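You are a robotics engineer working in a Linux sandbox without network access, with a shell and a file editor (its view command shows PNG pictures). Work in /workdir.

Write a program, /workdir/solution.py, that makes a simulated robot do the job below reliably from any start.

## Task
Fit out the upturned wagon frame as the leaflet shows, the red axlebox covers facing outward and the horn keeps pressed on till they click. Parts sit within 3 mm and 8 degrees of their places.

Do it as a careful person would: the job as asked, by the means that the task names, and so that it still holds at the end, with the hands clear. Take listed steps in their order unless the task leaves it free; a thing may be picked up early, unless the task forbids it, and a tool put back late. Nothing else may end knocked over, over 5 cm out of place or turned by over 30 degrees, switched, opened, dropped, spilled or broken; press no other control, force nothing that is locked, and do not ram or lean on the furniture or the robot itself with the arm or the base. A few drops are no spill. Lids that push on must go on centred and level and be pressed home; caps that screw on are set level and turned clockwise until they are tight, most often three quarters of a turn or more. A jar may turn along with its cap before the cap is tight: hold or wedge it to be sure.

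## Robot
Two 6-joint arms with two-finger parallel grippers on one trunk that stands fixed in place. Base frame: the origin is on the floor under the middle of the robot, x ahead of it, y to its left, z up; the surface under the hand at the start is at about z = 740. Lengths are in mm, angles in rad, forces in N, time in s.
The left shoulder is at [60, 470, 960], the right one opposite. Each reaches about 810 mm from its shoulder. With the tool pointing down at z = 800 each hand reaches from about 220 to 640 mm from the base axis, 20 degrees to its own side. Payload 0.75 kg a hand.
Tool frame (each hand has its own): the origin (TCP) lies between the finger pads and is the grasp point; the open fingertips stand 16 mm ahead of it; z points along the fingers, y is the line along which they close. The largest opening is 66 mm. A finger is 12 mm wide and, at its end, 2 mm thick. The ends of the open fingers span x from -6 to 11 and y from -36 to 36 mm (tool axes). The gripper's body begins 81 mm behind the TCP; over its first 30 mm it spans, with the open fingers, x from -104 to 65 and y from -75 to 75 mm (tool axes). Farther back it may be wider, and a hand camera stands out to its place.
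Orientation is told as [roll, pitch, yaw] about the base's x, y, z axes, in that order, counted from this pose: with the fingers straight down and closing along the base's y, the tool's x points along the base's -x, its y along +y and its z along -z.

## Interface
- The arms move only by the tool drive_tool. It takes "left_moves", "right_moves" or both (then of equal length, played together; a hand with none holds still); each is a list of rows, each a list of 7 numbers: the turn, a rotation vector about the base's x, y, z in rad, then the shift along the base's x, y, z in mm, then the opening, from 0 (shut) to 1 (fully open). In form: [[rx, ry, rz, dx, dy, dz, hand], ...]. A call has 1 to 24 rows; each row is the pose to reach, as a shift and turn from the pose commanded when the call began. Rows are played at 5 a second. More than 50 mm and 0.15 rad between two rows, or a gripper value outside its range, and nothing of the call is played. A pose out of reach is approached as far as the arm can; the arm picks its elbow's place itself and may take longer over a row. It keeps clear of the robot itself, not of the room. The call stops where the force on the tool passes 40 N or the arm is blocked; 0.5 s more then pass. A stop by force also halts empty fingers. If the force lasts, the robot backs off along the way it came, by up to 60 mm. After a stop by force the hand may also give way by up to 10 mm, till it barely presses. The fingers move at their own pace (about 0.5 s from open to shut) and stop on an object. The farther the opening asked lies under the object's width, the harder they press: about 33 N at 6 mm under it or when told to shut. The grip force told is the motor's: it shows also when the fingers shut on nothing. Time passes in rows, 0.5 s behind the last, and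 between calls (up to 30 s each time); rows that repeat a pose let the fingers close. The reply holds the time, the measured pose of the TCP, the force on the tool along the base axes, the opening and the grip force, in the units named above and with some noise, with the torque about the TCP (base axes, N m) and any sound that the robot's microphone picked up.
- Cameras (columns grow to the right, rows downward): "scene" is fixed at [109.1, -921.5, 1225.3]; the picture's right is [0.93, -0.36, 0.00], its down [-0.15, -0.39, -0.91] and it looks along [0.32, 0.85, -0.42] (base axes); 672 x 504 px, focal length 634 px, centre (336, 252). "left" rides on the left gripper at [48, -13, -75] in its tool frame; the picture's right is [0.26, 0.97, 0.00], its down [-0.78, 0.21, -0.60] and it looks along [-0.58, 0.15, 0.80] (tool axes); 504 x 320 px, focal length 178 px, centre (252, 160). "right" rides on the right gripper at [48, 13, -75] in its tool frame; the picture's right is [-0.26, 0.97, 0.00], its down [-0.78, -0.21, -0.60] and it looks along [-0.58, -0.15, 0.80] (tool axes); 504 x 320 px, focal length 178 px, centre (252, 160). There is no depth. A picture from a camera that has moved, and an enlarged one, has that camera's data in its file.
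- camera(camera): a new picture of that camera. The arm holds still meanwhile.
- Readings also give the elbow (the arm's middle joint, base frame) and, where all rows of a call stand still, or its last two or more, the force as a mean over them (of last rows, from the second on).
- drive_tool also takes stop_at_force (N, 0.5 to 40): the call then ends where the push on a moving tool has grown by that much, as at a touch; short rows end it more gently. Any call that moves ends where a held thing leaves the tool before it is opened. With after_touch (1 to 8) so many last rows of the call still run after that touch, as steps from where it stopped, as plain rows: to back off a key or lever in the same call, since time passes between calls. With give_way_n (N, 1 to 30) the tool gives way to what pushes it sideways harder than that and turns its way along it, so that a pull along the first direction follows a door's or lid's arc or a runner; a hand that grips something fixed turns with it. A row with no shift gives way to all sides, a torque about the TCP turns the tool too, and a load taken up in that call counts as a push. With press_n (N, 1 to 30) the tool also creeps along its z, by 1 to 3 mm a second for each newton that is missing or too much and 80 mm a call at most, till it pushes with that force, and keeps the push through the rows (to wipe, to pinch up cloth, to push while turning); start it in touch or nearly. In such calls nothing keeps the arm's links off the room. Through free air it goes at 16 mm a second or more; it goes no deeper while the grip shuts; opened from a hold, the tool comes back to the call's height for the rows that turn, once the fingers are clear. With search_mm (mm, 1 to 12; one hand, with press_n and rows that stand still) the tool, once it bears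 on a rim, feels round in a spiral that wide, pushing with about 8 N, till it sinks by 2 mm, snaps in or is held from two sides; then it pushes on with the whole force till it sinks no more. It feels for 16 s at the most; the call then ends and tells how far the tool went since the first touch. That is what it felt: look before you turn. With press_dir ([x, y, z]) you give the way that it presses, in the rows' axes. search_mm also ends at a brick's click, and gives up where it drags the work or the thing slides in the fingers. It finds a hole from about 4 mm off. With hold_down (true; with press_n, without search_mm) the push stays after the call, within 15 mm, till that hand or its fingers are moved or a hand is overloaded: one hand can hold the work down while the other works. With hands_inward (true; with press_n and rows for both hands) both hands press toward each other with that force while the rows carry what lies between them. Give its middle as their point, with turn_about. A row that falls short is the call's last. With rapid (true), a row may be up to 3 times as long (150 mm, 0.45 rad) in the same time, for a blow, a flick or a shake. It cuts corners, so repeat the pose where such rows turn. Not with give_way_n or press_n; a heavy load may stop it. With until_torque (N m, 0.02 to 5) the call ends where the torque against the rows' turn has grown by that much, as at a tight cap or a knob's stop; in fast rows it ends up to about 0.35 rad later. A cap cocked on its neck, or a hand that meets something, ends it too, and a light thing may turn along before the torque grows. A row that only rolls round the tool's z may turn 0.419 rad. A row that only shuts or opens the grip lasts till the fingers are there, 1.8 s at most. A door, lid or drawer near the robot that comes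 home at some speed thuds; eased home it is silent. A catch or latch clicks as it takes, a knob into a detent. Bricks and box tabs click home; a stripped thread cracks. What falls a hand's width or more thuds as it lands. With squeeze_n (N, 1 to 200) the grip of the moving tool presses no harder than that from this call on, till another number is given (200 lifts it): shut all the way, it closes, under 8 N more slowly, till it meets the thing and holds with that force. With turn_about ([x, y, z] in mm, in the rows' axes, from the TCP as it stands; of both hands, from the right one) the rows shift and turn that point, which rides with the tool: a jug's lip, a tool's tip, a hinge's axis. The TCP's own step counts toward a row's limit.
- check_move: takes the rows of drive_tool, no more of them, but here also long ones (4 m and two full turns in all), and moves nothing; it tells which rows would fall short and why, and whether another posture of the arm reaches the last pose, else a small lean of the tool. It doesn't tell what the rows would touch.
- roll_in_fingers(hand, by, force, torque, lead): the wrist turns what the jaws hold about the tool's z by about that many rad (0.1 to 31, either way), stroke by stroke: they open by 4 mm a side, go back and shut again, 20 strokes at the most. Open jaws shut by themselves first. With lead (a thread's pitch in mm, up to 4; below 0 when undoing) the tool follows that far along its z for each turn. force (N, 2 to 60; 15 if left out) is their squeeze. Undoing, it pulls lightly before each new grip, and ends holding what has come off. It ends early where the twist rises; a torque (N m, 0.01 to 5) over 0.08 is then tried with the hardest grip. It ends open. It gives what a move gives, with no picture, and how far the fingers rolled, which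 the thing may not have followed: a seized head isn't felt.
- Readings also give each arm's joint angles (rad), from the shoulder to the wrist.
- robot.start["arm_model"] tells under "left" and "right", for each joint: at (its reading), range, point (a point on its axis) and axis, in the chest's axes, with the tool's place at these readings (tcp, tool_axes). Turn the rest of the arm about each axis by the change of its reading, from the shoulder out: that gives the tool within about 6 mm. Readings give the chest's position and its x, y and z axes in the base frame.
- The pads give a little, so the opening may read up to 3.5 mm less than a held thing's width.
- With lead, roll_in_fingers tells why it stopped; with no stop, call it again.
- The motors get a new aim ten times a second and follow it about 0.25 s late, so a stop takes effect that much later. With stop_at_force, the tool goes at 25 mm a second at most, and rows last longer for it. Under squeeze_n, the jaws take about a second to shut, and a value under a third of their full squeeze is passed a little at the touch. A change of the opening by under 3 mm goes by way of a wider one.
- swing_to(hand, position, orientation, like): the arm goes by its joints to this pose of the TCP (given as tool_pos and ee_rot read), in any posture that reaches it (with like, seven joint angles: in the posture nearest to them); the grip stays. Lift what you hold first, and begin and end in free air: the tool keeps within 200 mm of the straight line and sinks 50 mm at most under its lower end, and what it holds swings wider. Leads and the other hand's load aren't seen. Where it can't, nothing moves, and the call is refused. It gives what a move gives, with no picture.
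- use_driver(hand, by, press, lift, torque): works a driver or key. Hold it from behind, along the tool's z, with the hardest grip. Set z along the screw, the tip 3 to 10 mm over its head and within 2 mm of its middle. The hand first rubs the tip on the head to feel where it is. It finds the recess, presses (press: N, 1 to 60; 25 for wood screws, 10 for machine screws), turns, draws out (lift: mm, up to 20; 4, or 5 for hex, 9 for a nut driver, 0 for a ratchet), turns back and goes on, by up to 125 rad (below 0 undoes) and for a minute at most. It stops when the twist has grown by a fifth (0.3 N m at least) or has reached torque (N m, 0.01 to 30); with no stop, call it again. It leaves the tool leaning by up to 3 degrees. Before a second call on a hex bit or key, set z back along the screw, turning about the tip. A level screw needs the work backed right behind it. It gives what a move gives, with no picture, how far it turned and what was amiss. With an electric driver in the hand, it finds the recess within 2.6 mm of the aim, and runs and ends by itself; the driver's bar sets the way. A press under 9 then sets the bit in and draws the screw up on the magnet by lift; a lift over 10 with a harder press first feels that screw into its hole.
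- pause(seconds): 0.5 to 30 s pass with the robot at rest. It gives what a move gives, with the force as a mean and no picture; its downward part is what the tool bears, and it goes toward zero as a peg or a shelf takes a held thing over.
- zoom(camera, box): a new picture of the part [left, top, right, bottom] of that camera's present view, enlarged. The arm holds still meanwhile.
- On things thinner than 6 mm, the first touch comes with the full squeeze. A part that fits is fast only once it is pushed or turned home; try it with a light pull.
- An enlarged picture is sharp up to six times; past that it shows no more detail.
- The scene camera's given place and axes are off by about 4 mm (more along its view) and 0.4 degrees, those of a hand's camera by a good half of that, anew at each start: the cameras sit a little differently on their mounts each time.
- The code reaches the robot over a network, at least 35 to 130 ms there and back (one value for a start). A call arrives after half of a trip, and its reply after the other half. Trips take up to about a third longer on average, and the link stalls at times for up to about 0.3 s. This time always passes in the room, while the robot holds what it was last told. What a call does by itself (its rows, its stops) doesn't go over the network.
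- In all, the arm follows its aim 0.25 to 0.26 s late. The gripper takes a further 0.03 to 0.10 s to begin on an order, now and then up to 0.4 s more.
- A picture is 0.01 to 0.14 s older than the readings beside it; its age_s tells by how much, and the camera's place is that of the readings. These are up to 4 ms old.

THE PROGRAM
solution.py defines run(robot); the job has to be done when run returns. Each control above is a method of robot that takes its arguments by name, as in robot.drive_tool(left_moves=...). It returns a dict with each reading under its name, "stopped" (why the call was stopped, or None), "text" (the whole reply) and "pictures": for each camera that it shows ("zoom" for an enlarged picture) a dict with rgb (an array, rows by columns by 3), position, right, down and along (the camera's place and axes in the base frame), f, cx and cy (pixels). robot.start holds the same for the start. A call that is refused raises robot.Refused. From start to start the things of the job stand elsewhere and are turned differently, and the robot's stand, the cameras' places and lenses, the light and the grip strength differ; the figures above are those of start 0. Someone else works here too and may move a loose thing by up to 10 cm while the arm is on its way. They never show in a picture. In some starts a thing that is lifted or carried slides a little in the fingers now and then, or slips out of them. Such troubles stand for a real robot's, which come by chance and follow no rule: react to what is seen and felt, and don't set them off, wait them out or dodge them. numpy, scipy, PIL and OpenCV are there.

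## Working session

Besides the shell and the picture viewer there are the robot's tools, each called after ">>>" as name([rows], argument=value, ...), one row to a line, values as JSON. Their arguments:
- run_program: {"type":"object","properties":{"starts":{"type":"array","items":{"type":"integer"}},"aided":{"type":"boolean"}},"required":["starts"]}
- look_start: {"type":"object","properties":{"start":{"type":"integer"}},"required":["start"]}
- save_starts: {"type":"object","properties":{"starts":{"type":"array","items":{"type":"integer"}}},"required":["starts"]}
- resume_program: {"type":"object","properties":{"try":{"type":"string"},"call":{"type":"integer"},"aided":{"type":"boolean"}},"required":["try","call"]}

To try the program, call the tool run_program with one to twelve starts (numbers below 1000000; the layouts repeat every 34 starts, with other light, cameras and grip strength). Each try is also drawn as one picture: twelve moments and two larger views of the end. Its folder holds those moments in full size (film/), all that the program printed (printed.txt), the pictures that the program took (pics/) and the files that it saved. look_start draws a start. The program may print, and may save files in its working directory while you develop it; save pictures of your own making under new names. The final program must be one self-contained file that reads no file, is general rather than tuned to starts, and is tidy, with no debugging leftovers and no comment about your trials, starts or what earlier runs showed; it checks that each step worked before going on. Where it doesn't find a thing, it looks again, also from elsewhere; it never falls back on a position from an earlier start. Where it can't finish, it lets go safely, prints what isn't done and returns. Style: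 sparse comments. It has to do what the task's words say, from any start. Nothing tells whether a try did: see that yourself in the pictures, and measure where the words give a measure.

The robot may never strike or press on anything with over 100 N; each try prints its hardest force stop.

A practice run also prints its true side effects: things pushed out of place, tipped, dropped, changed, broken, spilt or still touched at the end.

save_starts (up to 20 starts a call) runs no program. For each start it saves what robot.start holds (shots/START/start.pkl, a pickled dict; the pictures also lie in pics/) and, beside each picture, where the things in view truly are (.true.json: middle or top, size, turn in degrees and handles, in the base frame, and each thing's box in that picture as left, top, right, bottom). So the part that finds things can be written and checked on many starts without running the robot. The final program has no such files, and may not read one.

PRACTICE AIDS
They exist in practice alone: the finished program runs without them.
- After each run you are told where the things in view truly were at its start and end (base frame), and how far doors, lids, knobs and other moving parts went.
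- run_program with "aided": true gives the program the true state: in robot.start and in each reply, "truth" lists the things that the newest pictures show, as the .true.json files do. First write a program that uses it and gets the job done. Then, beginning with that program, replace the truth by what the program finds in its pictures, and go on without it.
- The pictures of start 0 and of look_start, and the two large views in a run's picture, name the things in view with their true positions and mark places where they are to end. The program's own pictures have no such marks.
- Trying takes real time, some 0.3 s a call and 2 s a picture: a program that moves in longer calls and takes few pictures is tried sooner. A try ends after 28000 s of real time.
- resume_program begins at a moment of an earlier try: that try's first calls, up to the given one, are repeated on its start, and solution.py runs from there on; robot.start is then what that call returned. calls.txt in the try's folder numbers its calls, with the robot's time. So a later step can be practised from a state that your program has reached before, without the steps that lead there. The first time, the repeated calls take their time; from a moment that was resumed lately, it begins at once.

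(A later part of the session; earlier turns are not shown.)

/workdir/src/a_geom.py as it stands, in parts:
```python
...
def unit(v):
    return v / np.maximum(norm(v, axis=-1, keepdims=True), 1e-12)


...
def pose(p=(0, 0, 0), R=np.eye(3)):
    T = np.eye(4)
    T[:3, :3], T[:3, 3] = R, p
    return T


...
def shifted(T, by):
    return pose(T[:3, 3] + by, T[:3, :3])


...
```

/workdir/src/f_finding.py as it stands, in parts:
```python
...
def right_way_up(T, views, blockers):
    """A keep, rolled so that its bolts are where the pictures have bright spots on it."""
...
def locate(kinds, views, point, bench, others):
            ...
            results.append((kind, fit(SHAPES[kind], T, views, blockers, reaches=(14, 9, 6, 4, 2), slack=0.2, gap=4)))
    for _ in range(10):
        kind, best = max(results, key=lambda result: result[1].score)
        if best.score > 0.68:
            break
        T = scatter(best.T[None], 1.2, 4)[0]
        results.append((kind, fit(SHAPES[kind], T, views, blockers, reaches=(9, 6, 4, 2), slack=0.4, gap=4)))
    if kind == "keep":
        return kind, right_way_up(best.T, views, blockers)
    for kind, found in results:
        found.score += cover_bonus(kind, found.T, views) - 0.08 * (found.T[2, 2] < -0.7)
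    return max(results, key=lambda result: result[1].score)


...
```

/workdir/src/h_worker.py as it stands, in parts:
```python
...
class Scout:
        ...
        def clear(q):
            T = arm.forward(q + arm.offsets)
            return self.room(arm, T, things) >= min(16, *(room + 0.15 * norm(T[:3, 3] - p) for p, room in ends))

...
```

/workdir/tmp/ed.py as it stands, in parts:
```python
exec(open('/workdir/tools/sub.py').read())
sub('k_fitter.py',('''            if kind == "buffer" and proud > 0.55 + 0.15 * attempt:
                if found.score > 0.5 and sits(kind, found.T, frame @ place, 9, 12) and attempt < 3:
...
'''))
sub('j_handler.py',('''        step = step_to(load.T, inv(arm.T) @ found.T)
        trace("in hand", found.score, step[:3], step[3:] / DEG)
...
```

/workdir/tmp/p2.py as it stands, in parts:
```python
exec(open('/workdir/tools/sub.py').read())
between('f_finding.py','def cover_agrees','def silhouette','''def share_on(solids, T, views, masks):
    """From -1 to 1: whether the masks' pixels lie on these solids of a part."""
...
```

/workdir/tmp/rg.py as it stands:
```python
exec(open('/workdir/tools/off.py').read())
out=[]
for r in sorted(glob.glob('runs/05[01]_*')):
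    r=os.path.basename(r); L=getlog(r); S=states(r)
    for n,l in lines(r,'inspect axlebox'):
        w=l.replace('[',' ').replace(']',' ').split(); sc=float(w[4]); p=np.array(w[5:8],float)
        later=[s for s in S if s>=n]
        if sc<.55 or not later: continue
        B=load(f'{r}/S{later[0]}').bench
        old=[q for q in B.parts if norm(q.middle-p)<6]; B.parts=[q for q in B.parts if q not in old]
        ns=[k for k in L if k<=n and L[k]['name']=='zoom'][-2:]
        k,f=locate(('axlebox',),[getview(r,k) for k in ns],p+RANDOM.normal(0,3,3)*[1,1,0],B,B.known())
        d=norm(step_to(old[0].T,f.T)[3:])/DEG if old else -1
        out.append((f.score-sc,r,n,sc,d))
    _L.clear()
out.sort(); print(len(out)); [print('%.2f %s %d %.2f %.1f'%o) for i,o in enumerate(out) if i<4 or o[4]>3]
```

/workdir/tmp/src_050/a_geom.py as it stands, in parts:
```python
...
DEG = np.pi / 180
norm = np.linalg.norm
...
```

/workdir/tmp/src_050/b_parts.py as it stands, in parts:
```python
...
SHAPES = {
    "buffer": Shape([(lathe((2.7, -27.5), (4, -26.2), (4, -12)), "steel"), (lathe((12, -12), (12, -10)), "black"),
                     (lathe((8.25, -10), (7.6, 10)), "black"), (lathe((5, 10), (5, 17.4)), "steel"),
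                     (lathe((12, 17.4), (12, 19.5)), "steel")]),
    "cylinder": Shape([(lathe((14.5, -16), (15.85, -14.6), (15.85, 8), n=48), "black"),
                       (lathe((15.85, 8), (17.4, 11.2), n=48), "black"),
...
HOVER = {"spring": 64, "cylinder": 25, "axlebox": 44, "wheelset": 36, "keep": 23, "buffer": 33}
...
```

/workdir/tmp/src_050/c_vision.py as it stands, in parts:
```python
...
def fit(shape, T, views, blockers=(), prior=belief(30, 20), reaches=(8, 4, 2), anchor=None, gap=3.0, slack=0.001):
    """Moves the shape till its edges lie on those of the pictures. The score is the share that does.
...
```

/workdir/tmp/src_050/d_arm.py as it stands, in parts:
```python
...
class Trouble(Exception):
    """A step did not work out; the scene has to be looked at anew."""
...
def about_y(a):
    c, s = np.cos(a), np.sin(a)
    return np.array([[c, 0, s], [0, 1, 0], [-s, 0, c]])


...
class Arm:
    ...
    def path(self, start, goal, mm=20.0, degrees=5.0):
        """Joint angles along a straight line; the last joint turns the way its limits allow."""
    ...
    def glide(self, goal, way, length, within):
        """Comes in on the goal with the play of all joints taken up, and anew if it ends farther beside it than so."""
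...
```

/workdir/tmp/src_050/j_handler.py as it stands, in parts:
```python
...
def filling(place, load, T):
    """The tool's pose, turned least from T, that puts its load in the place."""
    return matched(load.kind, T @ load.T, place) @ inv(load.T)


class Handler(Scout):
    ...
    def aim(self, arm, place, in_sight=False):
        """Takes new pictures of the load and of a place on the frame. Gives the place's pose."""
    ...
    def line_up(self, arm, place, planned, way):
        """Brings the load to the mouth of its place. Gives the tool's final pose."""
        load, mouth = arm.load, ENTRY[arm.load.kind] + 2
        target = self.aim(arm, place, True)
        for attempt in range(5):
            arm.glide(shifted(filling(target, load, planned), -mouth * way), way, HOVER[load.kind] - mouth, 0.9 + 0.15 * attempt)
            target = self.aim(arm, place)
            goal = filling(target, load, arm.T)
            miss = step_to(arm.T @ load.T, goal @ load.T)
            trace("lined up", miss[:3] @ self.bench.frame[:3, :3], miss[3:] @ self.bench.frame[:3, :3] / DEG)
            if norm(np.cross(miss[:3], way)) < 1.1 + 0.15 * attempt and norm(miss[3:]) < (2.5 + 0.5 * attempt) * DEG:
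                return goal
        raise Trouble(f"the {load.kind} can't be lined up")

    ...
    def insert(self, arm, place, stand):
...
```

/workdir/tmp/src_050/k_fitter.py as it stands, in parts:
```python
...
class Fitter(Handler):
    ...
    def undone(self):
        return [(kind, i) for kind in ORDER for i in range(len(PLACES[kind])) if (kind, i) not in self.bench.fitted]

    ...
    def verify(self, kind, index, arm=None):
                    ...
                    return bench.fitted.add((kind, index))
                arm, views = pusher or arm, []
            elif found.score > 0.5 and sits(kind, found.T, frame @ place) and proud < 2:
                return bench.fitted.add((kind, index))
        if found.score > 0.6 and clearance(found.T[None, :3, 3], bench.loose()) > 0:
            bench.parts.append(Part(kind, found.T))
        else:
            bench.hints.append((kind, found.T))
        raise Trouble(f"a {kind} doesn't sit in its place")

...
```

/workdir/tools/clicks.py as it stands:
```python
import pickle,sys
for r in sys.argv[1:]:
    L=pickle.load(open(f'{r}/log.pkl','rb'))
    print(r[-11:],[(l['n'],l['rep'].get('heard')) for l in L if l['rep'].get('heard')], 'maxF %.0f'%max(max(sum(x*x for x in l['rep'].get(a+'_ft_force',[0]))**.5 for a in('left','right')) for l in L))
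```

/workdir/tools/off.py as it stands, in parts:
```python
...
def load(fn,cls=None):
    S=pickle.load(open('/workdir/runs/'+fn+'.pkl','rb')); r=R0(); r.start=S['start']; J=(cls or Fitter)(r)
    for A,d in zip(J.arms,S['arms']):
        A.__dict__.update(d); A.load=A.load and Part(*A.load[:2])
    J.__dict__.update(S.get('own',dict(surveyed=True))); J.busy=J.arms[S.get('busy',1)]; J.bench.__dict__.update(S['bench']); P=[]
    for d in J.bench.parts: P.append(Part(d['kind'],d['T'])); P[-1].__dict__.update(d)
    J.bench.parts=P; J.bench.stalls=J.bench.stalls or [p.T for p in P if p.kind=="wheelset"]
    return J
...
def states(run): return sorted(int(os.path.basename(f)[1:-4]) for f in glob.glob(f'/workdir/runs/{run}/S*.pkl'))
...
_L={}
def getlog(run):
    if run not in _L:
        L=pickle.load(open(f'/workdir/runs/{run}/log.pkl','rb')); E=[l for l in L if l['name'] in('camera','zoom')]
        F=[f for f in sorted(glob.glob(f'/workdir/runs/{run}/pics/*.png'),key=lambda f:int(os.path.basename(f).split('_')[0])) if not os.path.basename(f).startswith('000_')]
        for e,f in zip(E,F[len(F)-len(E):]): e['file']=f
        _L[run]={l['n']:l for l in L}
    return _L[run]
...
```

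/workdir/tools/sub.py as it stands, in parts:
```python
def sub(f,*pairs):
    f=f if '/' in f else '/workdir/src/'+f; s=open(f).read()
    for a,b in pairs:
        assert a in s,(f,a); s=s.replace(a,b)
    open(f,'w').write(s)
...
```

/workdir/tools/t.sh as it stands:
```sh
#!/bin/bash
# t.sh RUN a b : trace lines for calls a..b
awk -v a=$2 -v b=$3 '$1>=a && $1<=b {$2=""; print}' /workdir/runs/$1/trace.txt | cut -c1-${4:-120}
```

View /workdir/tmp/a.png

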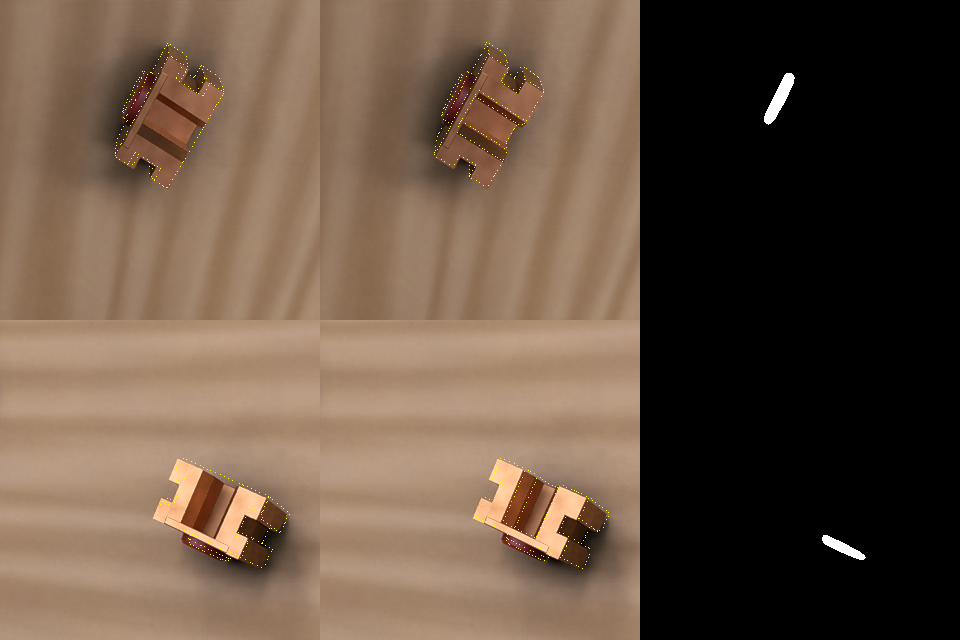

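```bash
cd /workdir && python - <<'E'
import sys; sys.path.insert(0,'tools')
from sub import sub
sub('f_finding.py',("""        return kind, right_way_up(best.T, views, blockers)
""","""        return kind, right_way_up(best.T, views, blockers)
    if kind == "axlebox":
        T = best.T @ pose(R=about_y(np.pi))
        results.append((kind, fit(SHAPES[kind], T, views, blockers, reaches=(9, 6, 4, 2), slack=0.2, gap=4)))
"""))
sub('k_fitter.py',("""raise Trouble(f"a {kind} doesn't sit in its place")""","""raise Trouble(f"one {kind} doesn't sit in its place")"""),
("""f"no way to bring a {kind} to its place\"""","""f"no way to bring the next {kind} to its place\""""),
("""f"a {self.undone()[0][0]} is not to be found\"""","""f"the next {self.undone()[0][0]} is not to be found\""""))
E
OMP_NUM_THREADS=1 python tmp/rg.py; tools/t.sh 051_start70 930 995 | cut -c1-130 | grep -v "frame" ; tools/t.sh 051_start70 1780 1910 | grep -v "frame\|glided" | cut -c1-110 | awk 'NR<24 || /seated|lined|TROUBLE/'
```

```text
110
-0.01 050_start54 140 0.95 0.0
-0.01 051_start80 156 0.97 0.0
-0.01 050_start72 161 0.93 0.0
-0.00 050_start52 167 0.90 0.0
932  glided [-1.0 -0.8 -0.6] [1.0 1.6 2.1] 510.82
942  glided [0.1 -0.0 0.2] [2.0 0.9 2.5] 510.82
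944  in hand 0.95 [-0.0 0.1 0.1] [0.1 -0.1 0.1]
944  lined up [-0.3 1.2 -10.6] [0.1 -0.3 0.0]
954  glided [0.2 -0.8 0.4] [1.8 1.0 1.3] 510.72
956  in hand 0.97 [0.0 -0.0 -0.1] [0.1 0.2 0.0]
956  lined up [-0.6 1.3 -11.1] [0.4 -0.3 0.0]
966  glided [-0.5 -0.6 -0.3] [0.7 0.7 2.2] 511.29
968  in hand 0.96 [0.0 -0.1 -0.0] [0.2 -0.2 0.1]
968  lined up [-0.1 1.6 -10.6] [0.2 -0.4 0.0]
978  glided [0.1 -0.6 -1.1] [1.9 1.5 2.1] 511.09
980  in hand 0.95 [-0.0 0.0 -0.0] [0.1 0.1 0.0]
980  lined up [-0.3 1.6 -9.5] [0.3 -0.0 0.0]
990  glided [-0.7 -0.8 -1.0] [1.6 -0.1 1.8] 511.55
992  in hand 0.96 [-0.0 0.1 0.0] [0.0 -0.3 0.0]
992  lined up [0.1 1.8 -10.0] [0.3 -0.3 0.0]
992  TROUBLE the spring can't be lined up
992  saved S992
1789  at pick [-0.6 -0.6 0.1] [-0.2 0.8 -0.3]
1790  width 44.50 44 29.70
1792  in hand 0.46 [-0.1 0.0 -0.7] [4.5 8.0 -9.0]
1795  in hand 0.78 [-0.1 0.0 -0.0] [2.1 -7.5 -2.6]
1812  in hand 0.75 [-0.1 0.0 -0.1] [0.2 -0.8 -0.0]
1812  lined up [-0.3 -0.5 -8.1] [-1.2 0.6 -0.0]
1813  press [-0.1 0.1 5.4] 0.04 2.90
1814  press [-0.5 0.4 4.3] 3.19 3.70
1815  press [-1.1 0.3 3.4] 6.71 4.30
1817  press [0.0 0.0 2.3] 7.87 6.40
1819  press [0.0 0.0 6.6] 18.00 6.20
1822  in hand 0.79 [0.0 -0.0 -0.0] [0.2 -1.3 0.1]
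1822  seated [0.3 -0.2 -3.4]
1825  in hand 0.79 [-0.0 -0.0 0.1] [0.0 -0.0 -0.0]
1837  in hand 0.77 [0.1 -0.0 -0.1] [-0.2 0.2 -0.0]
1837  lined up [-0.3 -1.0 -8.6] [-0.1 -0.0 0.1]
1838  press [0.4 1.4 4.4] 0.00 3.90
1839  press [-0.5 1.0 3.4] 3.31 4.60
1840  press [-0.8 0.6 3.0] 7.69 6.20
1842  press [0.0 0.0 2.6] 10.02 7.70
1844  press [0.0 0.0 2.3] 12.52 7.00
1846  press [0.0 0.0 1.9] 14.79 9.10
1847  press [-0.0 0.0 1.8] 17.63 12.40
1850  seated [0.5 0.4 -1.9]
1865  lined up [0.1 -0.6 -9.0] [-0.6 0.3 0.3]
1879  seated [0.6 -0.5 -2.8]
1894  lined up [-0.7 0.1 -9.1] [-0.4 0.1 0.4]
1908  seated [0.5 0.4 -2.0]
1909  TROUBLE the keep doesn't go in
```

```bash
cd /workdir && python - <<'E'
import sys; sys.path.insert(0,'tools')
from sub import sub
sub('j_handler.py',("""        target = self.aim(arm, place, True)
""","""        target, trim = self.aim(arm, place, True), np.zeros(3)
"""),
("""            arm.glide(shifted(filling(target, load, planned), -mouth * way), way, HOVER[load.kind] - mouth, 0.9 + 0.15 * attempt)
""","""            goal = filling(target, load, planned)
            arm.glide(shifted(goal, trim - mouth * way), way, HOVER[load.kind] - mouth, 0.9 + 0.15 * attempt)
"""),
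("""            if norm(np.cross(miss[:3], way)) < 1.1 + 0.15 * attempt and norm(miss[3:]) < (2.5 + 0.5 * attempt) * DEG:
                return goal
""","""            aside = miss[:3] - way * (miss[:3] @ way)
            if norm(aside) < 1.1 + 0.15 * attempt and norm(miss[3:]) < (2.5 + 0.5 * attempt) * DEG:
                return goal
            trim += 0.45 * unit(aside) * min(norm(aside), 1)
"""))
E
python build.py exp/log.py exp/full.py && rm -rf tmp/src_052 && cp -r src tmp/src_052
```

```text
(no output)
```

>>> run_program(starts=[59,60,61,62,63,64,66,107,110])

```text
start 59: the program ran to its end; ended at 1856 s after 1494 calls; force stops 0; side effects: none; picture: runs/052_start59/film.png
truly, at the start (base frame, mm): wagon frame middle [481.0, 81.0, 774.0], turned -88.0 degrees; axle spring middle [452.0, -363.0, 759.0], turned 62.0 degrees; axlebox middle [357.0, -187.0, 750.0], turned -55.0 degrees; buffer middle [406.0, 412.0, 762.0], turned 5.0 degrees; axlebox middle [490.0, -134.0, 750.0], turned 16.0 degrees; buffer middle [415.0, 317.0, 762.0], turned 5.0 degrees; axle spring middle [350.0, -251.0, 749.0], turned -25.0 degrees; axlebox middle [624.0, -99.0, 750.0], turned 176.0 degrees; buffer middle [463.0, 432.0, 762.0], turned -175.0 degrees; axle spring middle [455.0, -102.0, 749.0], turned 154.0 degrees; axlebox middle [547.0, -342.0, 760.0], turned 39.0 degrees; buffer middle [471.0, 337.0, 762.0], turned -175.0 degrees; wheelset middle [589.0, 436.0, 781.0], turned -85.0 degrees; wheelset middle [598.0, 337.0, 781.0], turned -85.0 degrees; brake cylinder middle [665.0, -235.0, 771.0], turned -23.0 degrees; horn keep middle [544.0, -257.0, 756.0], turned 83.0 degrees
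truly, at the end (base frame, mm): wagon frame middle [480.0, -35.0, 774.0], turned -16.0 degrees; axlebox middle [436.0, 47.0, 790.0], turned 164.0 degrees; axle spring middle [524.0, -116.0, 771.0], turned 2.0 degrees; buffer middle [597.0, -114.0, 759.0], turned -85.0 degrees; buffer middle [622.0, -30.0, 759.0], turned 81.0 degrees; axlebox middle [560.0, 12.0, 790.0], turned 164.0 degrees; buffer middle [362.0, 44.0, 759.0], turned 68.0 degrees; wheelset middle [417.0, -17.0, 792.0], turned -16.0 degrees; wheelset middle [542.0, -53.0, 792.0], turned -16.0 degrees; brake cylinder middle [480.0, -35.0, 767.0], turned 115.0 degrees; horn keep middle [399.0, -81.0, 807.0], turned 164.0 degrees; horn keep middle [560.0, 11.0, 807.0], turned 164.0 degrees; horn keep middle [435.0, 46.0, 807.0], turned 164.0 degrees; horn keep middle [524.0, -116.0, 807.0], turned -15.0 degrees; wheel board middle [529.0, 380.0, 747.0], turned -85.0 degrees; axlebox board middle [530.0, -275.0, 748.0], turned -90.0 degrees
All parts are fitted, and all keeps have clicked.

cpu 106 rss 262

start 60: the program ran to its end; ended at 1618 s after 1407 calls; force stops 0; side effects: none; picture: runs/052_start60/film.png
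truly, at the start (base frame, mm): wagon frame middle [458.0, 45.0, 774.0], turned -20.0 degrees; axle spring middle [489.0, -270.0, 759.0], turned -111.0 degrees; axlebox middle [477.0, -227.0, 760.0], turned -118.0 degrees; buffer middle [348.0, 383.0, 762.0], turned -1.0 degrees; axle spring middle [597.0, -383.0, 759.0], turned -68.0 degrees; axlebox middle [442.0, -166.0, 750.0], turned 3.0 degrees; buffer middle [347.0, 288.0, 762.0], turned -1.0 degrees; axle spring middle [454.0, -466.0, 749.0], turned 11.0 degrees; axlebox middle [311.0, -321.0, 750.0], turned 84.0 degrees; buffer middle [406.0, 397.0, 762.0], turned 179.0 degrees; axle spring middle [472.0, -356.0, 759.0], turned 77.0 degrees; axlebox middle [663.0, -320.0, 750.0], turned -173.0 degrees; buffer middle [405.0, 302.0, 762.0], turned 179.0 degrees; wheelset middle [533.0, 389.0, 781.0], turned -91.0 degrees; wheelset middle [532.0, 289.0, 781.0], turned -91.0 degrees; brake cylinder middle [421.0, -318.0, 771.0], turned -116.0 degrees
truly, at the end (base frame, mm): wagon frame middle [376.0, -36.0, 774.0], turned 91.0 degrees; axlebox middle [442.0, 31.0, 790.0], turned 91.0 degrees; buffer middle [423.0, -170.0, 759.0], turned -172.0 degrees; axlebox middle [307.0, 28.0, 790.0], turned -89.0 degrees; buffer middle [417.0, 100.0, 759.0], turned 175.0 degrees; axlebox middle [445.0, -99.0, 790.0], turned 91.0 degrees; buffer middle [329.0, 98.0, 759.0], turned -19.0 degrees; axlebox middle [310.0, -102.0, 790.0], turned -89.0 degrees; buffer middle [335.0, -171.0, 759.0], turned 22.0 degrees; wheelset middle [374.0, 29.0, 792.0], turned -89.0 degrees; wheelset middle [376.0, -101.0, 792.0], turned -89.0 degrees; brake cylinder middle [376.0, -36.0, 767.0], turned -100.0 degrees; horn keep middle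 [443.0, -99.0, 807.0], turned 92.0 degrees; horn keep middle [441.0, 31.0, 807.0], turned 92.0 degrees; horn keep middle [309.0, 28.0, 807.0], turned 91.0 degrees; horn keep middle [311.0, -102.0, 807.0], turned -88.0 degrees
All parts are fitted, and all keeps have clicked.

cpu 97 rss 288

start 61: the program ran to its end; ended at 1822 s after 1497 calls; force stops 0; side effects: none; picture: runs/052_start61/film.png
truly, at the start (base frame, mm): wagon frame middle [471.0, -35.0, 774.0], turned -33.0 degrees; axle spring middle [572.0, -463.0, 759.0], turned 92.0 degrees; axlebox middle [460.0, -233.0, 750.0], turned -20.0 degrees; buffer middle [346.0, 328.0, 762.0], turned -4.0 degrees; axle spring middle [525.0, -208.0, 749.0], turned -25.0 degrees; axlebox middle [358.0, -495.0, 753.0], turned -180.0 degrees; buffer middle [340.0, 233.0, 762.0], turned -4.0 degrees; axle spring middle [481.0, -404.0, 759.0], turned -65.0 degrees; axlebox middle [433.0, -380.0, 760.0], turned 167.0 degrees; buffer middle [405.0, 338.0, 762.0], turned 176.0 degrees; axle spring middle [459.0, -525.0, 749.0], turned 65.0 degrees; axlebox middle [313.0, -266.0, 750.0], turned 49.0 degrees; buffer middle [399.0, 243.0, 762.0], turned 176.0 degrees; wheelset middle [531.0, 323.0, 781.0], turned -94.0 degrees; wheelset middle [524.0, 223.0, 781.0], turned -94.0 degrees; brake cylinder middle [620.0, -387.0, 771.0], turned 16.0 degrees
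truly, at the end (base frame, mm): wagon frame middle [378.0, -88.0, 774.0], turned -87.0 degrees; axlebox middle [315.0, -157.0, 790.0], turned -87.0 degrees; buffer middle [327.0, 44.0, 759.0], turned 24.0 degrees; axlebox middle [450.0, -149.0, 790.0], turned 93.0 degrees; buffer middle [430.0, -220.0, 759.0], turned -156.0 degrees; axlebox middle [442.0, -19.0, 790.0], turned 93.0 degrees; buffer middle [415.0, 49.0, 759.0], turned -17.0 degrees; axlebox middle [307.0, -27.0, 790.0], turned -87.0 degrees; buffer middle [342.0, -225.0, 759.0], turned 163.0 degrees; wheelset middle [374.0, -24.0, 792.0], turned -86.0 degrees; wheelset middle [383.0, -153.0, 792.0], turned -87.0 degrees; brake cylinder middle [379.0, -89.0, 767.0], turned -13.0 degrees; horn keep middle [440.0, -19.0, 807.0], turned 93.0 degrees; horn keep middle [448.0, -149.0, 807.0], turned -87.0 degrees; horn keep middle [309.0, -27.0, 807.0], turned -86.0 degrees; horn keep middle [316.0, -157.0, 807.0], turned -87.0 degrees
All parts are fitted, and all keeps have clicked.

cpu 107 rss 277

start 62: the program ran to its end; ended at 2022 s after 1695 calls; force stops 0; side effects: none; picture: runs/052_start62/film.png
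truly, at the start (base frame, mm): wagon frame middle [503.0, 39.0, 774.0], turned -89.0 degrees; axle spring middle [571.0, -392.0, 749.0], turned -12.0 degrees; axlebox middle [353.0, -308.0, 760.0], turned 65.0 degrees; buffer middle [294.0, 359.0, 762.0], turned 6.0 degrees; axle spring middle [403.0, -138.0, 749.0], turned 36.0 degrees; axlebox middle [359.0, 26.0, 750.0], turned 87.0 degrees; buffer middle [304.0, 264.0, 762.0], turned 6.0 degrees; axle spring middle [630.0, -192.0, 749.0], turned 124.0 degrees; axlebox middle [293.0, -194.0, 760.0], turned -155.0 degrees; buffer middle [350.0, 379.0, 762.0], turned -174.0 degrees; axle spring middle [410.0, -394.0, 749.0], turned 102.0 degrees; axlebox middle [415.0, -172.0, 760.0], turned 160.0 degrees; buffer middle [360.0, 285.0, 762.0], turned -174.0 degrees; wheelset middle [477.0, 386.0, 781.0], turned -84.0 degrees; wheelset middle [487.0, 286.0, 781.0], turned -84.0 degrees; brake cylinder middle [603.0, -250.0, 761.0], turned 30.0 degrees
truly, at the end (base frame, mm): wagon frame middle [396.0, 63.0, 774.0], turned -140.0 degrees; axlebox middle [303.0, 72.0, 790.0], turned -140.0 degrees; buffer middle [320.0, -57.0, 759.0], turned 150.0 degrees; axlebox middle [403.0, 156.0, 790.0], turned -140.0 degrees; buffer middle [528.0, 115.0, 759.0], turned 109.0 degrees; buffer middle [471.0, 183.0, 759.0], turned -70.0 degrees; axlebox middle [389.0, -31.0, 790.0], turned 40.0 degrees; buffer middle [263.0, 10.0, 759.0], turned 109.0 degrees; wheelset middle [345.0, 21.0, 792.0], turned 40.0 degrees; wheelset middle [447.0, 103.0, 792.0], turned 40.0 degrees; brake cylinder middle [396.0, 63.0, 767.0], turned 38.0 degrees; horn keep middle [488.0, 54.0, 807.0], turned 40.0 degrees; horn keep middle [404.0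, 155.0, 807.0], turned 40.0 degrees; horn keep middle [388.0, -29.0, 807.0], turned -140.0 degrees; horn keep middle [304.0, 72.0, 807.0], turned 40.0 degrees; wheel board middle [417.0, 329.0, 747.0], turned -84.0 degrees
All parts are fitted, and all keeps have clicked.
1465 1748s one buffer doesn't sit in its place
cpu 112 rss 255

start 63: the program ran to its end; ended at 2567 s after 2117 calls; force stops 0; side effects: none; picture: runs/052_start63/film.png
truly, at the start (base frame, mm): wagon frame middle [552.0, 95.0, 774.0], turned 79.0 degrees; axle spring middle [574.0, -289.0, 759.0], turned 91.0 degrees; axlebox middle [354.0, -117.0, 750.0], turned -65.0 degrees; buffer middle [412.0, 439.0, 762.0], turned 2.0 degrees; axle spring middle [539.0, -271.0, 759.0], turned -176.0 degrees; axlebox middle [414.0, -14.0, 750.0], turned -72.0 degrees; buffer middle [415.0, 344.0, 762.0], turned 2.0 degrees; axle spring middle [345.0, 28.0, 749.0], turned 51.0 degrees; axlebox middle [485.0, -120.0, 750.0], turned -13.0 degrees; buffer middle [469.0, 456.0, 762.0], turned -178.0 degrees; axle spring middle [475.0, -375.0, 759.0], turned -53.0 degrees; axlebox middle [361.0, -363.0, 749.0], turned -128.0 degrees; buffer middle [473.0, 361.0, 762.0], turned -178.0 degrees; wheelset middle [595.0, 455.0, 781.0], turned -88.0 degrees; wheelset middle [599.0, 355.0, 781.0], turned -88.0 degrees; brake cylinder middle [717.0, -276.0, 761.0], turned -98.0 degrees
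truly, at the end (base frame, mm): wagon frame middle [428.0, 21.0, 774.0], turned 100.0 degrees; axlebox middle [506.0, -31.0, 790.0], turned 100.0 degrees; buffer middle [361.0, 146.0, 759.0], turned 170.0 degrees; axlebox middle [483.0, 97.0, 790.0], turned 100.0 degrees; buffer middle [448.0, 162.0, 759.0], turned 170.0 degrees; axlebox middle [374.0, -55.0, 790.0], turned -80.0 degrees; buffer middle [496.0, -104.0, 759.0], turned 17.0 degrees; axlebox middle [351.0, 73.0, 790.0], turned -80.0 degrees; buffer middle [409.0, -120.0, 759.0], turned 31.0 degrees; wheelset middle [416.0, 85.0, 792.0], turned 101.0 degrees; wheelset middle [441.0, -43.0, 792.0], turned 100.0 degrees; brake cylinder middle [428.0, 21.0, 767.0], turned -28.0 degrees; horn keep middle [375.0, -54.0, 807.0], turned -80.0 degrees; horn keep middle [505.0, -31.0, 807.0], turned 100.0 degrees; horn keep middle [482.0, 97.0, 807.0], turned -80.0 degrees; horn keep middle [352.0, 74.0, 807.0], turned 100.0 degrees
All parts are fitted, and all keeps have clicked.
1221 1476s the axlebox has slipped; 1523 1816s right arm: stopped in row 5 (right hand): the held thing le
cpu 152 rss 262

start 64: the program ran to its end; ended at 1641 s after 1413 calls; force stops 0; side effects: none; picture: runs/052_start64/film.png
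truly, at the start (base frame, mm): wagon frame middle [485.0, 93.0, 774.0], turned 97.0 degrees; axle spring middle [356.0, -197.0, 759.0], turned -7.0 degrees; axlebox middle [354.0, -19.0, 750.0], turned 17.0 degrees; buffer middle [300.0, 425.0, 762.0], turned 8.0 degrees; axle spring middle [358.0, 87.0, 749.0], turned 164.0 degrees; axlebox middle [350.0, 39.0, 750.0], turned 127.0 degrees; buffer middle [312.0, 331.0, 762.0], turned 8.0 degrees; axle spring middle [412.0, -426.0, 749.0], turned 5.0 degrees; axlebox middle [289.0, -404.0, 750.0], turned 94.0 degrees; buffer middle [355.0, 447.0, 762.0], turned -172.0 degrees; axle spring middle [381.0, -240.0, 759.0], turned 110.0 degrees; axlebox middle [458.0, -143.0, 750.0], turned 154.0 degrees; buffer middle [368.0, 352.0, 762.0], turned -172.0 degrees; wheelset middle [481.0, 457.0, 781.0], turned -82.0 degrees; wheelset middle [495.0, 358.0, 781.0], turned -82.0 degrees; brake cylinder middle [517.0, -198.0, 771.0], turned 48.0 degrees
truly, at the end (base frame, mm): wagon frame middle [377.0, 11.0, 774.0], turned 124.0 degrees; axle spring middle [394.0, 102.0, 771.0], turned 161.0 degrees; axlebox middle [395.0, 103.0, 790.0], turned 124.0 degrees; buffer middle [264.0, 98.0, 759.0], turned -166.0 degrees; axle spring middle [359.0, -79.0, 771.0], turned 163.0 degrees; axlebox middle [469.0, -4.0, 790.0], turned 124.0 degrees; buffer middle [417.0, -125.0, 759.0], turned -125.0 degrees; axle spring middle [285.0, 28.0, 771.0], turned -141.0 degrees; axlebox middle [285.0, 27.0, 790.0], turned -56.0 degrees; buffer middle [337.0, 147.0, 759.0], turned 16.0 degrees; axlebox middle [358.0, -80.0, 790.0], turned -55.0 degrees; buffer middle [490.0, -75.0, 759.0], turned 40.0 degrees; wheelset middle [340.0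, 64.0, 792.0], turned -56.0 degrees; wheelset middle [413.0, -43.0, 792.0], turned -56.0 degrees; brake cylinder middle [377.0, 11.0, 767.0], turned 63.0 degrees; horn keep middle [395.0, 102.0, 807.0], turned 125.0 degrees
All parts are fitted, and all keeps have clicked.

cpu 89 rss 273

start 66: the program ran to its end; ended at 1579 s after 1195 calls; force stops 0; side effects: none; picture: runs/052_start66/film.png
truly, at the start (base frame, mm): wagon frame middle [530.0, 75.0, 774.0], turned -103.0 degrees; axlebox middle [334.0, -355.0, 760.0], turned 141.0 degrees; buffer middle [365.0, 468.0, 762.0], turned -9.0 degrees; axle spring middle [619.0, -124.0, 749.0], turned 116.0 degrees; axlebox middle [544.0, -343.0, 760.0], turned -37.0 degrees; buffer middle [351.0, 374.0, 762.0], turned -9.0 degrees; axle spring middle [505.0, -177.0, 759.0], turned 125.0 degrees; axlebox middle [404.0, -145.0, 749.0], turned -32.0 degrees; buffer middle [425.0, 473.0, 762.0], turned 171.0 degrees; axle spring middle [361.0, 27.0, 749.0], turned -25.0 degrees; axlebox middle [299.0, -70.0, 750.0], turned -149.0 degrees; buffer middle [410.0, 380.0, 762.0], turned 171.0 degrees; wheelset middle [548.0, 448.0, 781.0], turned -99.0 degrees; wheelset middle [533.0, 349.0, 781.0], turned -99.0 degrees; brake cylinder middle [679.0, -209.0, 761.0], turned 168.0 degrees; horn keep middle [660.0, -321.0, 746.0], turned -104.0 degrees
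truly, at the end (base frame, mm): wagon frame middle [458.0, -54.0, 774.0], turned 13.0 degrees; axle spring middle [471.0, -364.0, 759.0], turned 45.0 degrees; axlebox middle [334.0, -355.0, 760.0], turned 141.0 degrees; buffer middle [335.0, -127.0, 759.0], turned -98.0 degrees; axle spring middle [431.0, -403.0, 749.0], turned 179.0 degrees; axlebox middle [544.0, -343.0, 760.0], turned -38.0 degrees; buffer middle [599.0, -66.0, 759.0], turned -57.0 degrees; axle spring middle [511.0, -404.0, 749.0], turned 65.0 degrees; axlebox middle [512.0, -465.0, 749.0], turned -1.0 degrees; buffer middle [580.0, 20.0, 759.0], turned 110.0 degrees; axle spring middle [392.0, -265.0, 759.0], turned 18.0 degrees; axlebox middle [472.0, -285.0, 760.0], turned -91.0 degrees; buffer middle [316.0, -41.0, 759.0], turned 97.0 degrees; wheelset middle [548.0, 448.0, 781.0], turned -99.0 degrees; wheelset middle [533.0, 349.0, 781.0], turned -99.0 degrees; brake cylinder middle [775.0, -211.0, 761.0], turned 164.0 degrees
Not done: 1 x cylinder, 4 x spring, 4 x axlebox, 2 x wheelset, 4 x keep (no way to bring the next cylinder to its place).
622 763s no way to bring the next cylinder to its place; 626 771s no way to bring the next cylinder to its place; 653 804s no way to bring the next cylinder to its place; 657 812s no way to bring the next cylinder to its place; 757 952s no way to bring the next cylinder to its place; 761 959s no way to bring the next cylinder to its place; 789 999s no way to bring the next cylinder to its place; 793 1006s no way to bring the next cylinder to its place; 943 1208s no way to bring the next cylinder to its place; 948 1220s no way to bring the next cylinder to its place; 973 1251s no way to bring the next cylinder to its place; 1105 1427s no way to bring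 the next cylinder to its place; 1167 1524s
cpu 164 rss 303

start 107: the program ran to its end; ended at 2002 s after 1565 calls; force stops 0; side effects: none; picture: runs/052_start107/film.png
truly, at the start (base frame, mm): wagon frame middle [535.0, 32.0, 774.0], turned -9.0 degrees; axle spring middle [638.0, -132.0, 749.0], turned 91.0 degrees; axlebox middle [504.0, -521.0, 750.0], turned -31.0 degrees; buffer middle [391.0, 315.0, 762.0], turned 4.0 degrees; axle spring middle [363.0, -5.0, 749.0], turned -9.0 degrees; axlebox middle [617.0, -313.0, 760.0], turned 38.0 degrees; buffer middle [398.0, 220.0, 762.0], turned 4.0 degrees; axle spring middle [634.0, -416.0, 759.0], turned 7.0 degrees; axlebox middle [703.0, -338.0, 750.0], turned -42.0 degrees; buffer middle [448.0, 333.0, 762.0], turned -176.0 degrees; axle spring middle [484.0, -272.0, 759.0], turned 158.0 degrees; axlebox middle [659.0, -223.0, 750.0], turned -63.0 degrees; buffer middle [455.0, 238.0, 762.0], turned -176.0 degrees; wheelset middle [575.0, 335.0, 781.0], turned -86.0 degrees; wheelset middle [582.0, 236.0, 781.0], turned -86.0 degrees; brake cylinder middle [579.0, -443.0, 771.0], turned -70.0 degrees
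truly, at the end (base frame, mm): wagon frame middle [426.0, -63.0, 774.0], turned 94.0 degrees; axlebox middle [488.0, 6.0, 790.0], turned 94.0 degrees; buffer middle [481.0, -195.0, 759.0], turned -169.0 degrees; buffer middle [460.0, 74.0, 759.0], turned 178.0 degrees; axlebox middle [365.0, -134.0, 790.0], turned -86.0 degrees; buffer middle [393.0, -201.0, 759.0], turned 21.0 degrees; axlebox middle [355.0, -4.0, 790.0], turned -86.0 degrees; buffer middle [372.0, 68.0, 759.0], turned -16.0 degrees; wheelset middle [422.0, 1.0, 792.0], turned -86.0 degrees; wheelset middle [433.0, -129.0, 792.0], turned -86.0 degrees; brake cylinder middle [426.0, -64.0, 767.0], turned -94.0 degrees; horn keep middle [487.0, 6.0, 807.0], turned -85.0 degrees; horn keep middle [497.0, -123.0, 807.0], turned -85.0 degrees; horn keep middle [356.0, -4.0, 807.0], turned 95.0 degrees; horn keep middle [366.0, -133.0, 807.0], turned 94.0 degrees; axlebox board middle [530.0, -375.0, 748.0], turned -90.0 degrees
All parts are fitted, and all keeps have clicked.

cpu 111 rss 263

start 110: the program ran to its end; ended at 2156 s after 1664 calls; force stops 0; side effects: none; picture: runs/052_start110/film.png
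truly, at the start (base frame, mm): wagon frame middle [551.0, -23.0, 774.0], turned -92.0 degrees; axle spring middle [340.0, 40.0, 749.0], turned -103.0 degrees; axlebox middle [305.0, -322.0, 750.0], turned -132.0 degrees; buffer middle [330.0, 317.0, 762.0], turned -1.0 degrees; axlebox middle [480.0, -367.0, 760.0], turned 35.0 degrees; buffer middle [329.0, 222.0, 762.0], turned -1.0 degrees; axlebox middle [649.0, -238.0, 750.0], turned 113.0 degrees; buffer middle [389.0, 330.0, 762.0], turned 179.0 degrees; axlebox middle [312.0, -188.0, 750.0], turned 44.0 degrees; buffer middle [387.0, 235.0, 762.0], turned 179.0 degrees; wheelset middle [515.0, 321.0, 781.0], turned -91.0 degrees; wheelset middle [513.0, 221.0, 781.0], turned -91.0 degrees; brake cylinder middle [406.0, -362.0, 771.0], turned 136.0 degrees; horn keep middle [364.0, -98.0, 746.0], turned 117.0 degrees; horn keep middle [508.0, -203.0, 746.0], turned -177.0 degrees; horn keep middle [448.0, -444.0, 753.0], turned 95.0 degrees
truly, at the end (base frame, mm): wagon frame middle [389.0, -38.0, 774.0], turned -90.0 degrees; axlebox middle [457.0, -102.0, 790.0], turned 90.0 degrees; buffer middle [344.0, 97.0, 759.0], turned 160.0 degrees; buffer middle [345.0, -173.0, 759.0], turned -159.0 degrees; axlebox middle [321.0, -103.0, 790.0], turned -90.0 degrees; buffer middle [432.0, 97.0, 759.0], turned -6.0 degrees; axlebox middle [456.0, 27.0, 790.0], turned 90.0 degrees; buffer middle [433.0, -172.0, 759.0], turned 21.0 degrees; wheelset middle [388.0, -103.0, 792.0], turned 90.0 degrees; wheelset middle [389.0, 28.0, 792.0], turned 90.0 degrees; brake cylinder middle [389.0, -38.0, 767.0], turned 50.0 degrees; horn keep middle [323.0, 27.0, 807.0], turned 91.0 degrees; horn keep middle [323.0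, -103.0, 807.0], turned -90.0 degrees; horn keep middle [455.0, -103.0, 807.0], turned 90.0 degrees; horn keep middle [455.0, 27.0, 807.0], turned -89.0 degrees; axlebox board middle [480.0, -325.0, 748.0], turned -90.0 degrees
All parts are fitted, and all keeps have clicked.
812 1081s something holds the right hand back
cpu 109 rss 295
```

```bash
cd /workdir; OMP_NUM_THREADS=1 python tools/clicks.py runs/052_start* | cut -c1-140; grep "cylinder" runs/052_start66/trace.txt | cut -c1-120 | head -12; OMP_NUM_THREADS=1 python - <<'E'
exec(open('/workdir/tools/off.py').read())
r='052_start66'; S=states(r); print(S); J=load(f'{r}/S622'); A=J.arms[1]
print(J.robot.start['arm_model']['right']['range'],A.upper,A.fore,A.hand,A.crank,A.offsets/DEG,A.shoulder)
m=0
for r in sorted(glob.glob('runs/04[6-9]_*')+glob.glob('runs/05[0-2]_*')):
    L=getlog(os.path.basename(r)); q=[e['rep']['right_joint angles'][1] for e in L.values() if 'right_joint angles' in e.get('rep',{})]
    print('%.3f'%max(q),end=' '); _L.clear()
E
tools/t.sh 052_start62 1400 1500 | grep -v "press\|glided\|haul\| frame"| cut -c1-120
```

```text
52_start107 [(1391, 'snap'), (1425, 'snap'), (1459, 'snap'), (1507, 'snap')] maxF 26
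52_start110 [(1417, 'snap'), (1461, 'snap'), (1500, 'snap'), (1568, 'snap')] maxF 27
052_start59 [(1147, 'snap'), (1180, 'snap'), (1214, 'snap'), (1409, 'snap')] maxF 29
052_start60 [(1166, 'snap'), (1206, 'snap'), (1257, 'snap'), (1330, 'snap')] maxF 26
052_start61 [(1263, 'snap'), (1297, 'snap'), (1333, 'snap'), (1379, 'snap')] maxF 28
052_start62 [(1283, 'snap'), (1337, 'snap'), (1372, 'snap'), (1440, 'snap')] maxF 32
052_start63 [(1569, 'snap'), (1604, 'snap'), (1637, 'snap'), (2055, 'snap')] maxF 33
052_start64 [(1229, 'snap'), (1267, 'snap'), (1301, 'snap'), (1335, 'snap')] maxF 25
052_start66 [] maxF 34
275 291s inspect cylinder 0.67 [781.8 -204.6 757.9] 0.91
622 763s plan cylinder 0 inf None None None
622 763s TROUBLE no way to bring the next cylinder to its place
626 771s plan cylinder 0 inf None None None
626 771s TROUBLE no way to bring the next cylinder to its place
653 804s plan cylinder 0 inf None None None
653 804s TROUBLE no way to bring the next cylinder to its place
657 812s plan cylinder 0 inf None None None
657 812s TROUBLE no way to bring the next cylinder to its place
757 952s plan cylinder 0 inf None None None
757 952s TROUBLE no way to bring the next cylinder to its place
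761 959s plan cylinder 0 inf None None None
[204, 275, 369, 414, 458, 502, 562, 622, 626, 630, 653, 657, 661, 684, 699, 757, 761, 765, 789, 793, 797, 860, 930, 943, 948, 952, 973, 977, 999, 1020, 1045, 1059, 1084, 1105, 1109, 1133, 1154, 1167, 1172, 1194]
[[-3.05433, 3.05433], [-1.81514, 1.22173], [0.0, 0.0], [0.03491, 3.10669], [-3.05433, 3.05433], [-1.8326, 2.19911], [-3.05433, 3.05433]] 305.8390589836426 299.9344428370973 199.72428495303217 0.196109743482616 [ 0.5   0.22 -0.52  0.12 -1.92  4.03] [  60. -470.  960.]
0.983 0.958 1.155 0.979 1.218 1.086 1.138 1.218 1.122 1.164 1.089 1.007 0.932 1.038 1.021 1.119 1.004 1.072 1.227 1.161 1.154 0.941 1.143 1.112 1.075 1.138 1.049 1.098 1.094 1.103 1.075 0.981 1.100 1.038 1.004 1.112 1.096 1.016 1.108 1401  in hand 0.83 [0.1 -0.0 0.6] [0.4 4.0 0.4]
1401  lined up [-0.4 -1.2 -9.6] [4.4 -0.4 0.7]
1408  in hand 0.83 [-0.0 -0.0 0.2] [0.1 1.0 0.1]
1408  lined up [0.8 0.3 -9.0] [1.3 -0.0 0.1]
1420  in hand 0.82 [-0.0 0.0 -0.2] [0.3 0.0 -0.2]
1420  seated [-0.6 -2.3 1.3]
1425  verify keep 3 0.80 [-0.3 0.4 0.3] [-8.2 0.2 -0.8]
1428  verify keep 3 0.75 [0.1 0.4 1.2] [-6.4 -2.2 -0.8]
1428  saved S1428
1428  push home keep 3 0.00 right 0.00
1444  saved S1444
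1447  verify keep 1 0.76 [-0.2 -0.5 1.8] [1.2 0.4 -0.3]
1450  verify keep 3 0.73 [0.4 0.2 1.3] [1.5 -1.2 -0.2]
1453  verify buffer 1 0.74 [-0.3 -0.2 0.2] [-0.1 -0.5 -0.6]
1456  verify buffer 3 0.81 [1.6 -0.4 -2.1] [-0.0 -0.1 0.2]
1456  push home buffer 3 inf left True
1459  verify buffer 3 0.82 [1.4 -0.5 -1.3] [-0.0 0.2 0.3]
1459  push home buffer 3 inf left True
1462  verify buffer 3 0.81 [1.4 -0.3 -1.6] [-0.0 0.0 0.1]
1462  push home buffer 3 inf left True
1465  verify buffer 3 0.82 [1.3 -0.4 -1.4] [-0.0 0.1 0.1]
1465  TROUBLE one buffer doesn't sit in its place
1465  saved S1465
1470  saved S1470
1473  verify keep 1 0.76 [-0.3 -0.0 -0.1] [-0.1 -0.4 -0.4]
1476  verify keep 3 0.73 [0.0 0.1 -0.6] [0.7 -0.1 0.1]
1479  verify buffer 1 0.75 [-0.3 -0.2 0.1] [-0.0 0.1 -0.4]
1482  verify wheelset 0 0.83 [-0.8 1.2 0.7] [-0.0 0.0 -0.2]
1485  verify cylinder 0 0.73 [-0.1 -0.2 0.4] [0.3 -0.1 -0.0]
1488  verify wheelset 1 0.81 [0.4 -0.5 0.1] [-0.2 0.0 0.0]
1491  verify buffer 0 0.73 [-0.1 -0.4 1.0] [-0.0 -0.5 -0.4]
1494  verify buffer 2 0.79 [1.2 -0.0 0.7] [0.0 0.9 0.1]
1497  verify keep 0 0.77 [-0.0 0.1 0.2] [0.0 -0.4 0.1]
1500  verify keep 2 0.73 [0.3 -0.0 0.6] [-0.9 -0.9 -0.0]
1500  saved S1500
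1500  tow 3 1 [361.3 -27.9 740.0] 10.98
```

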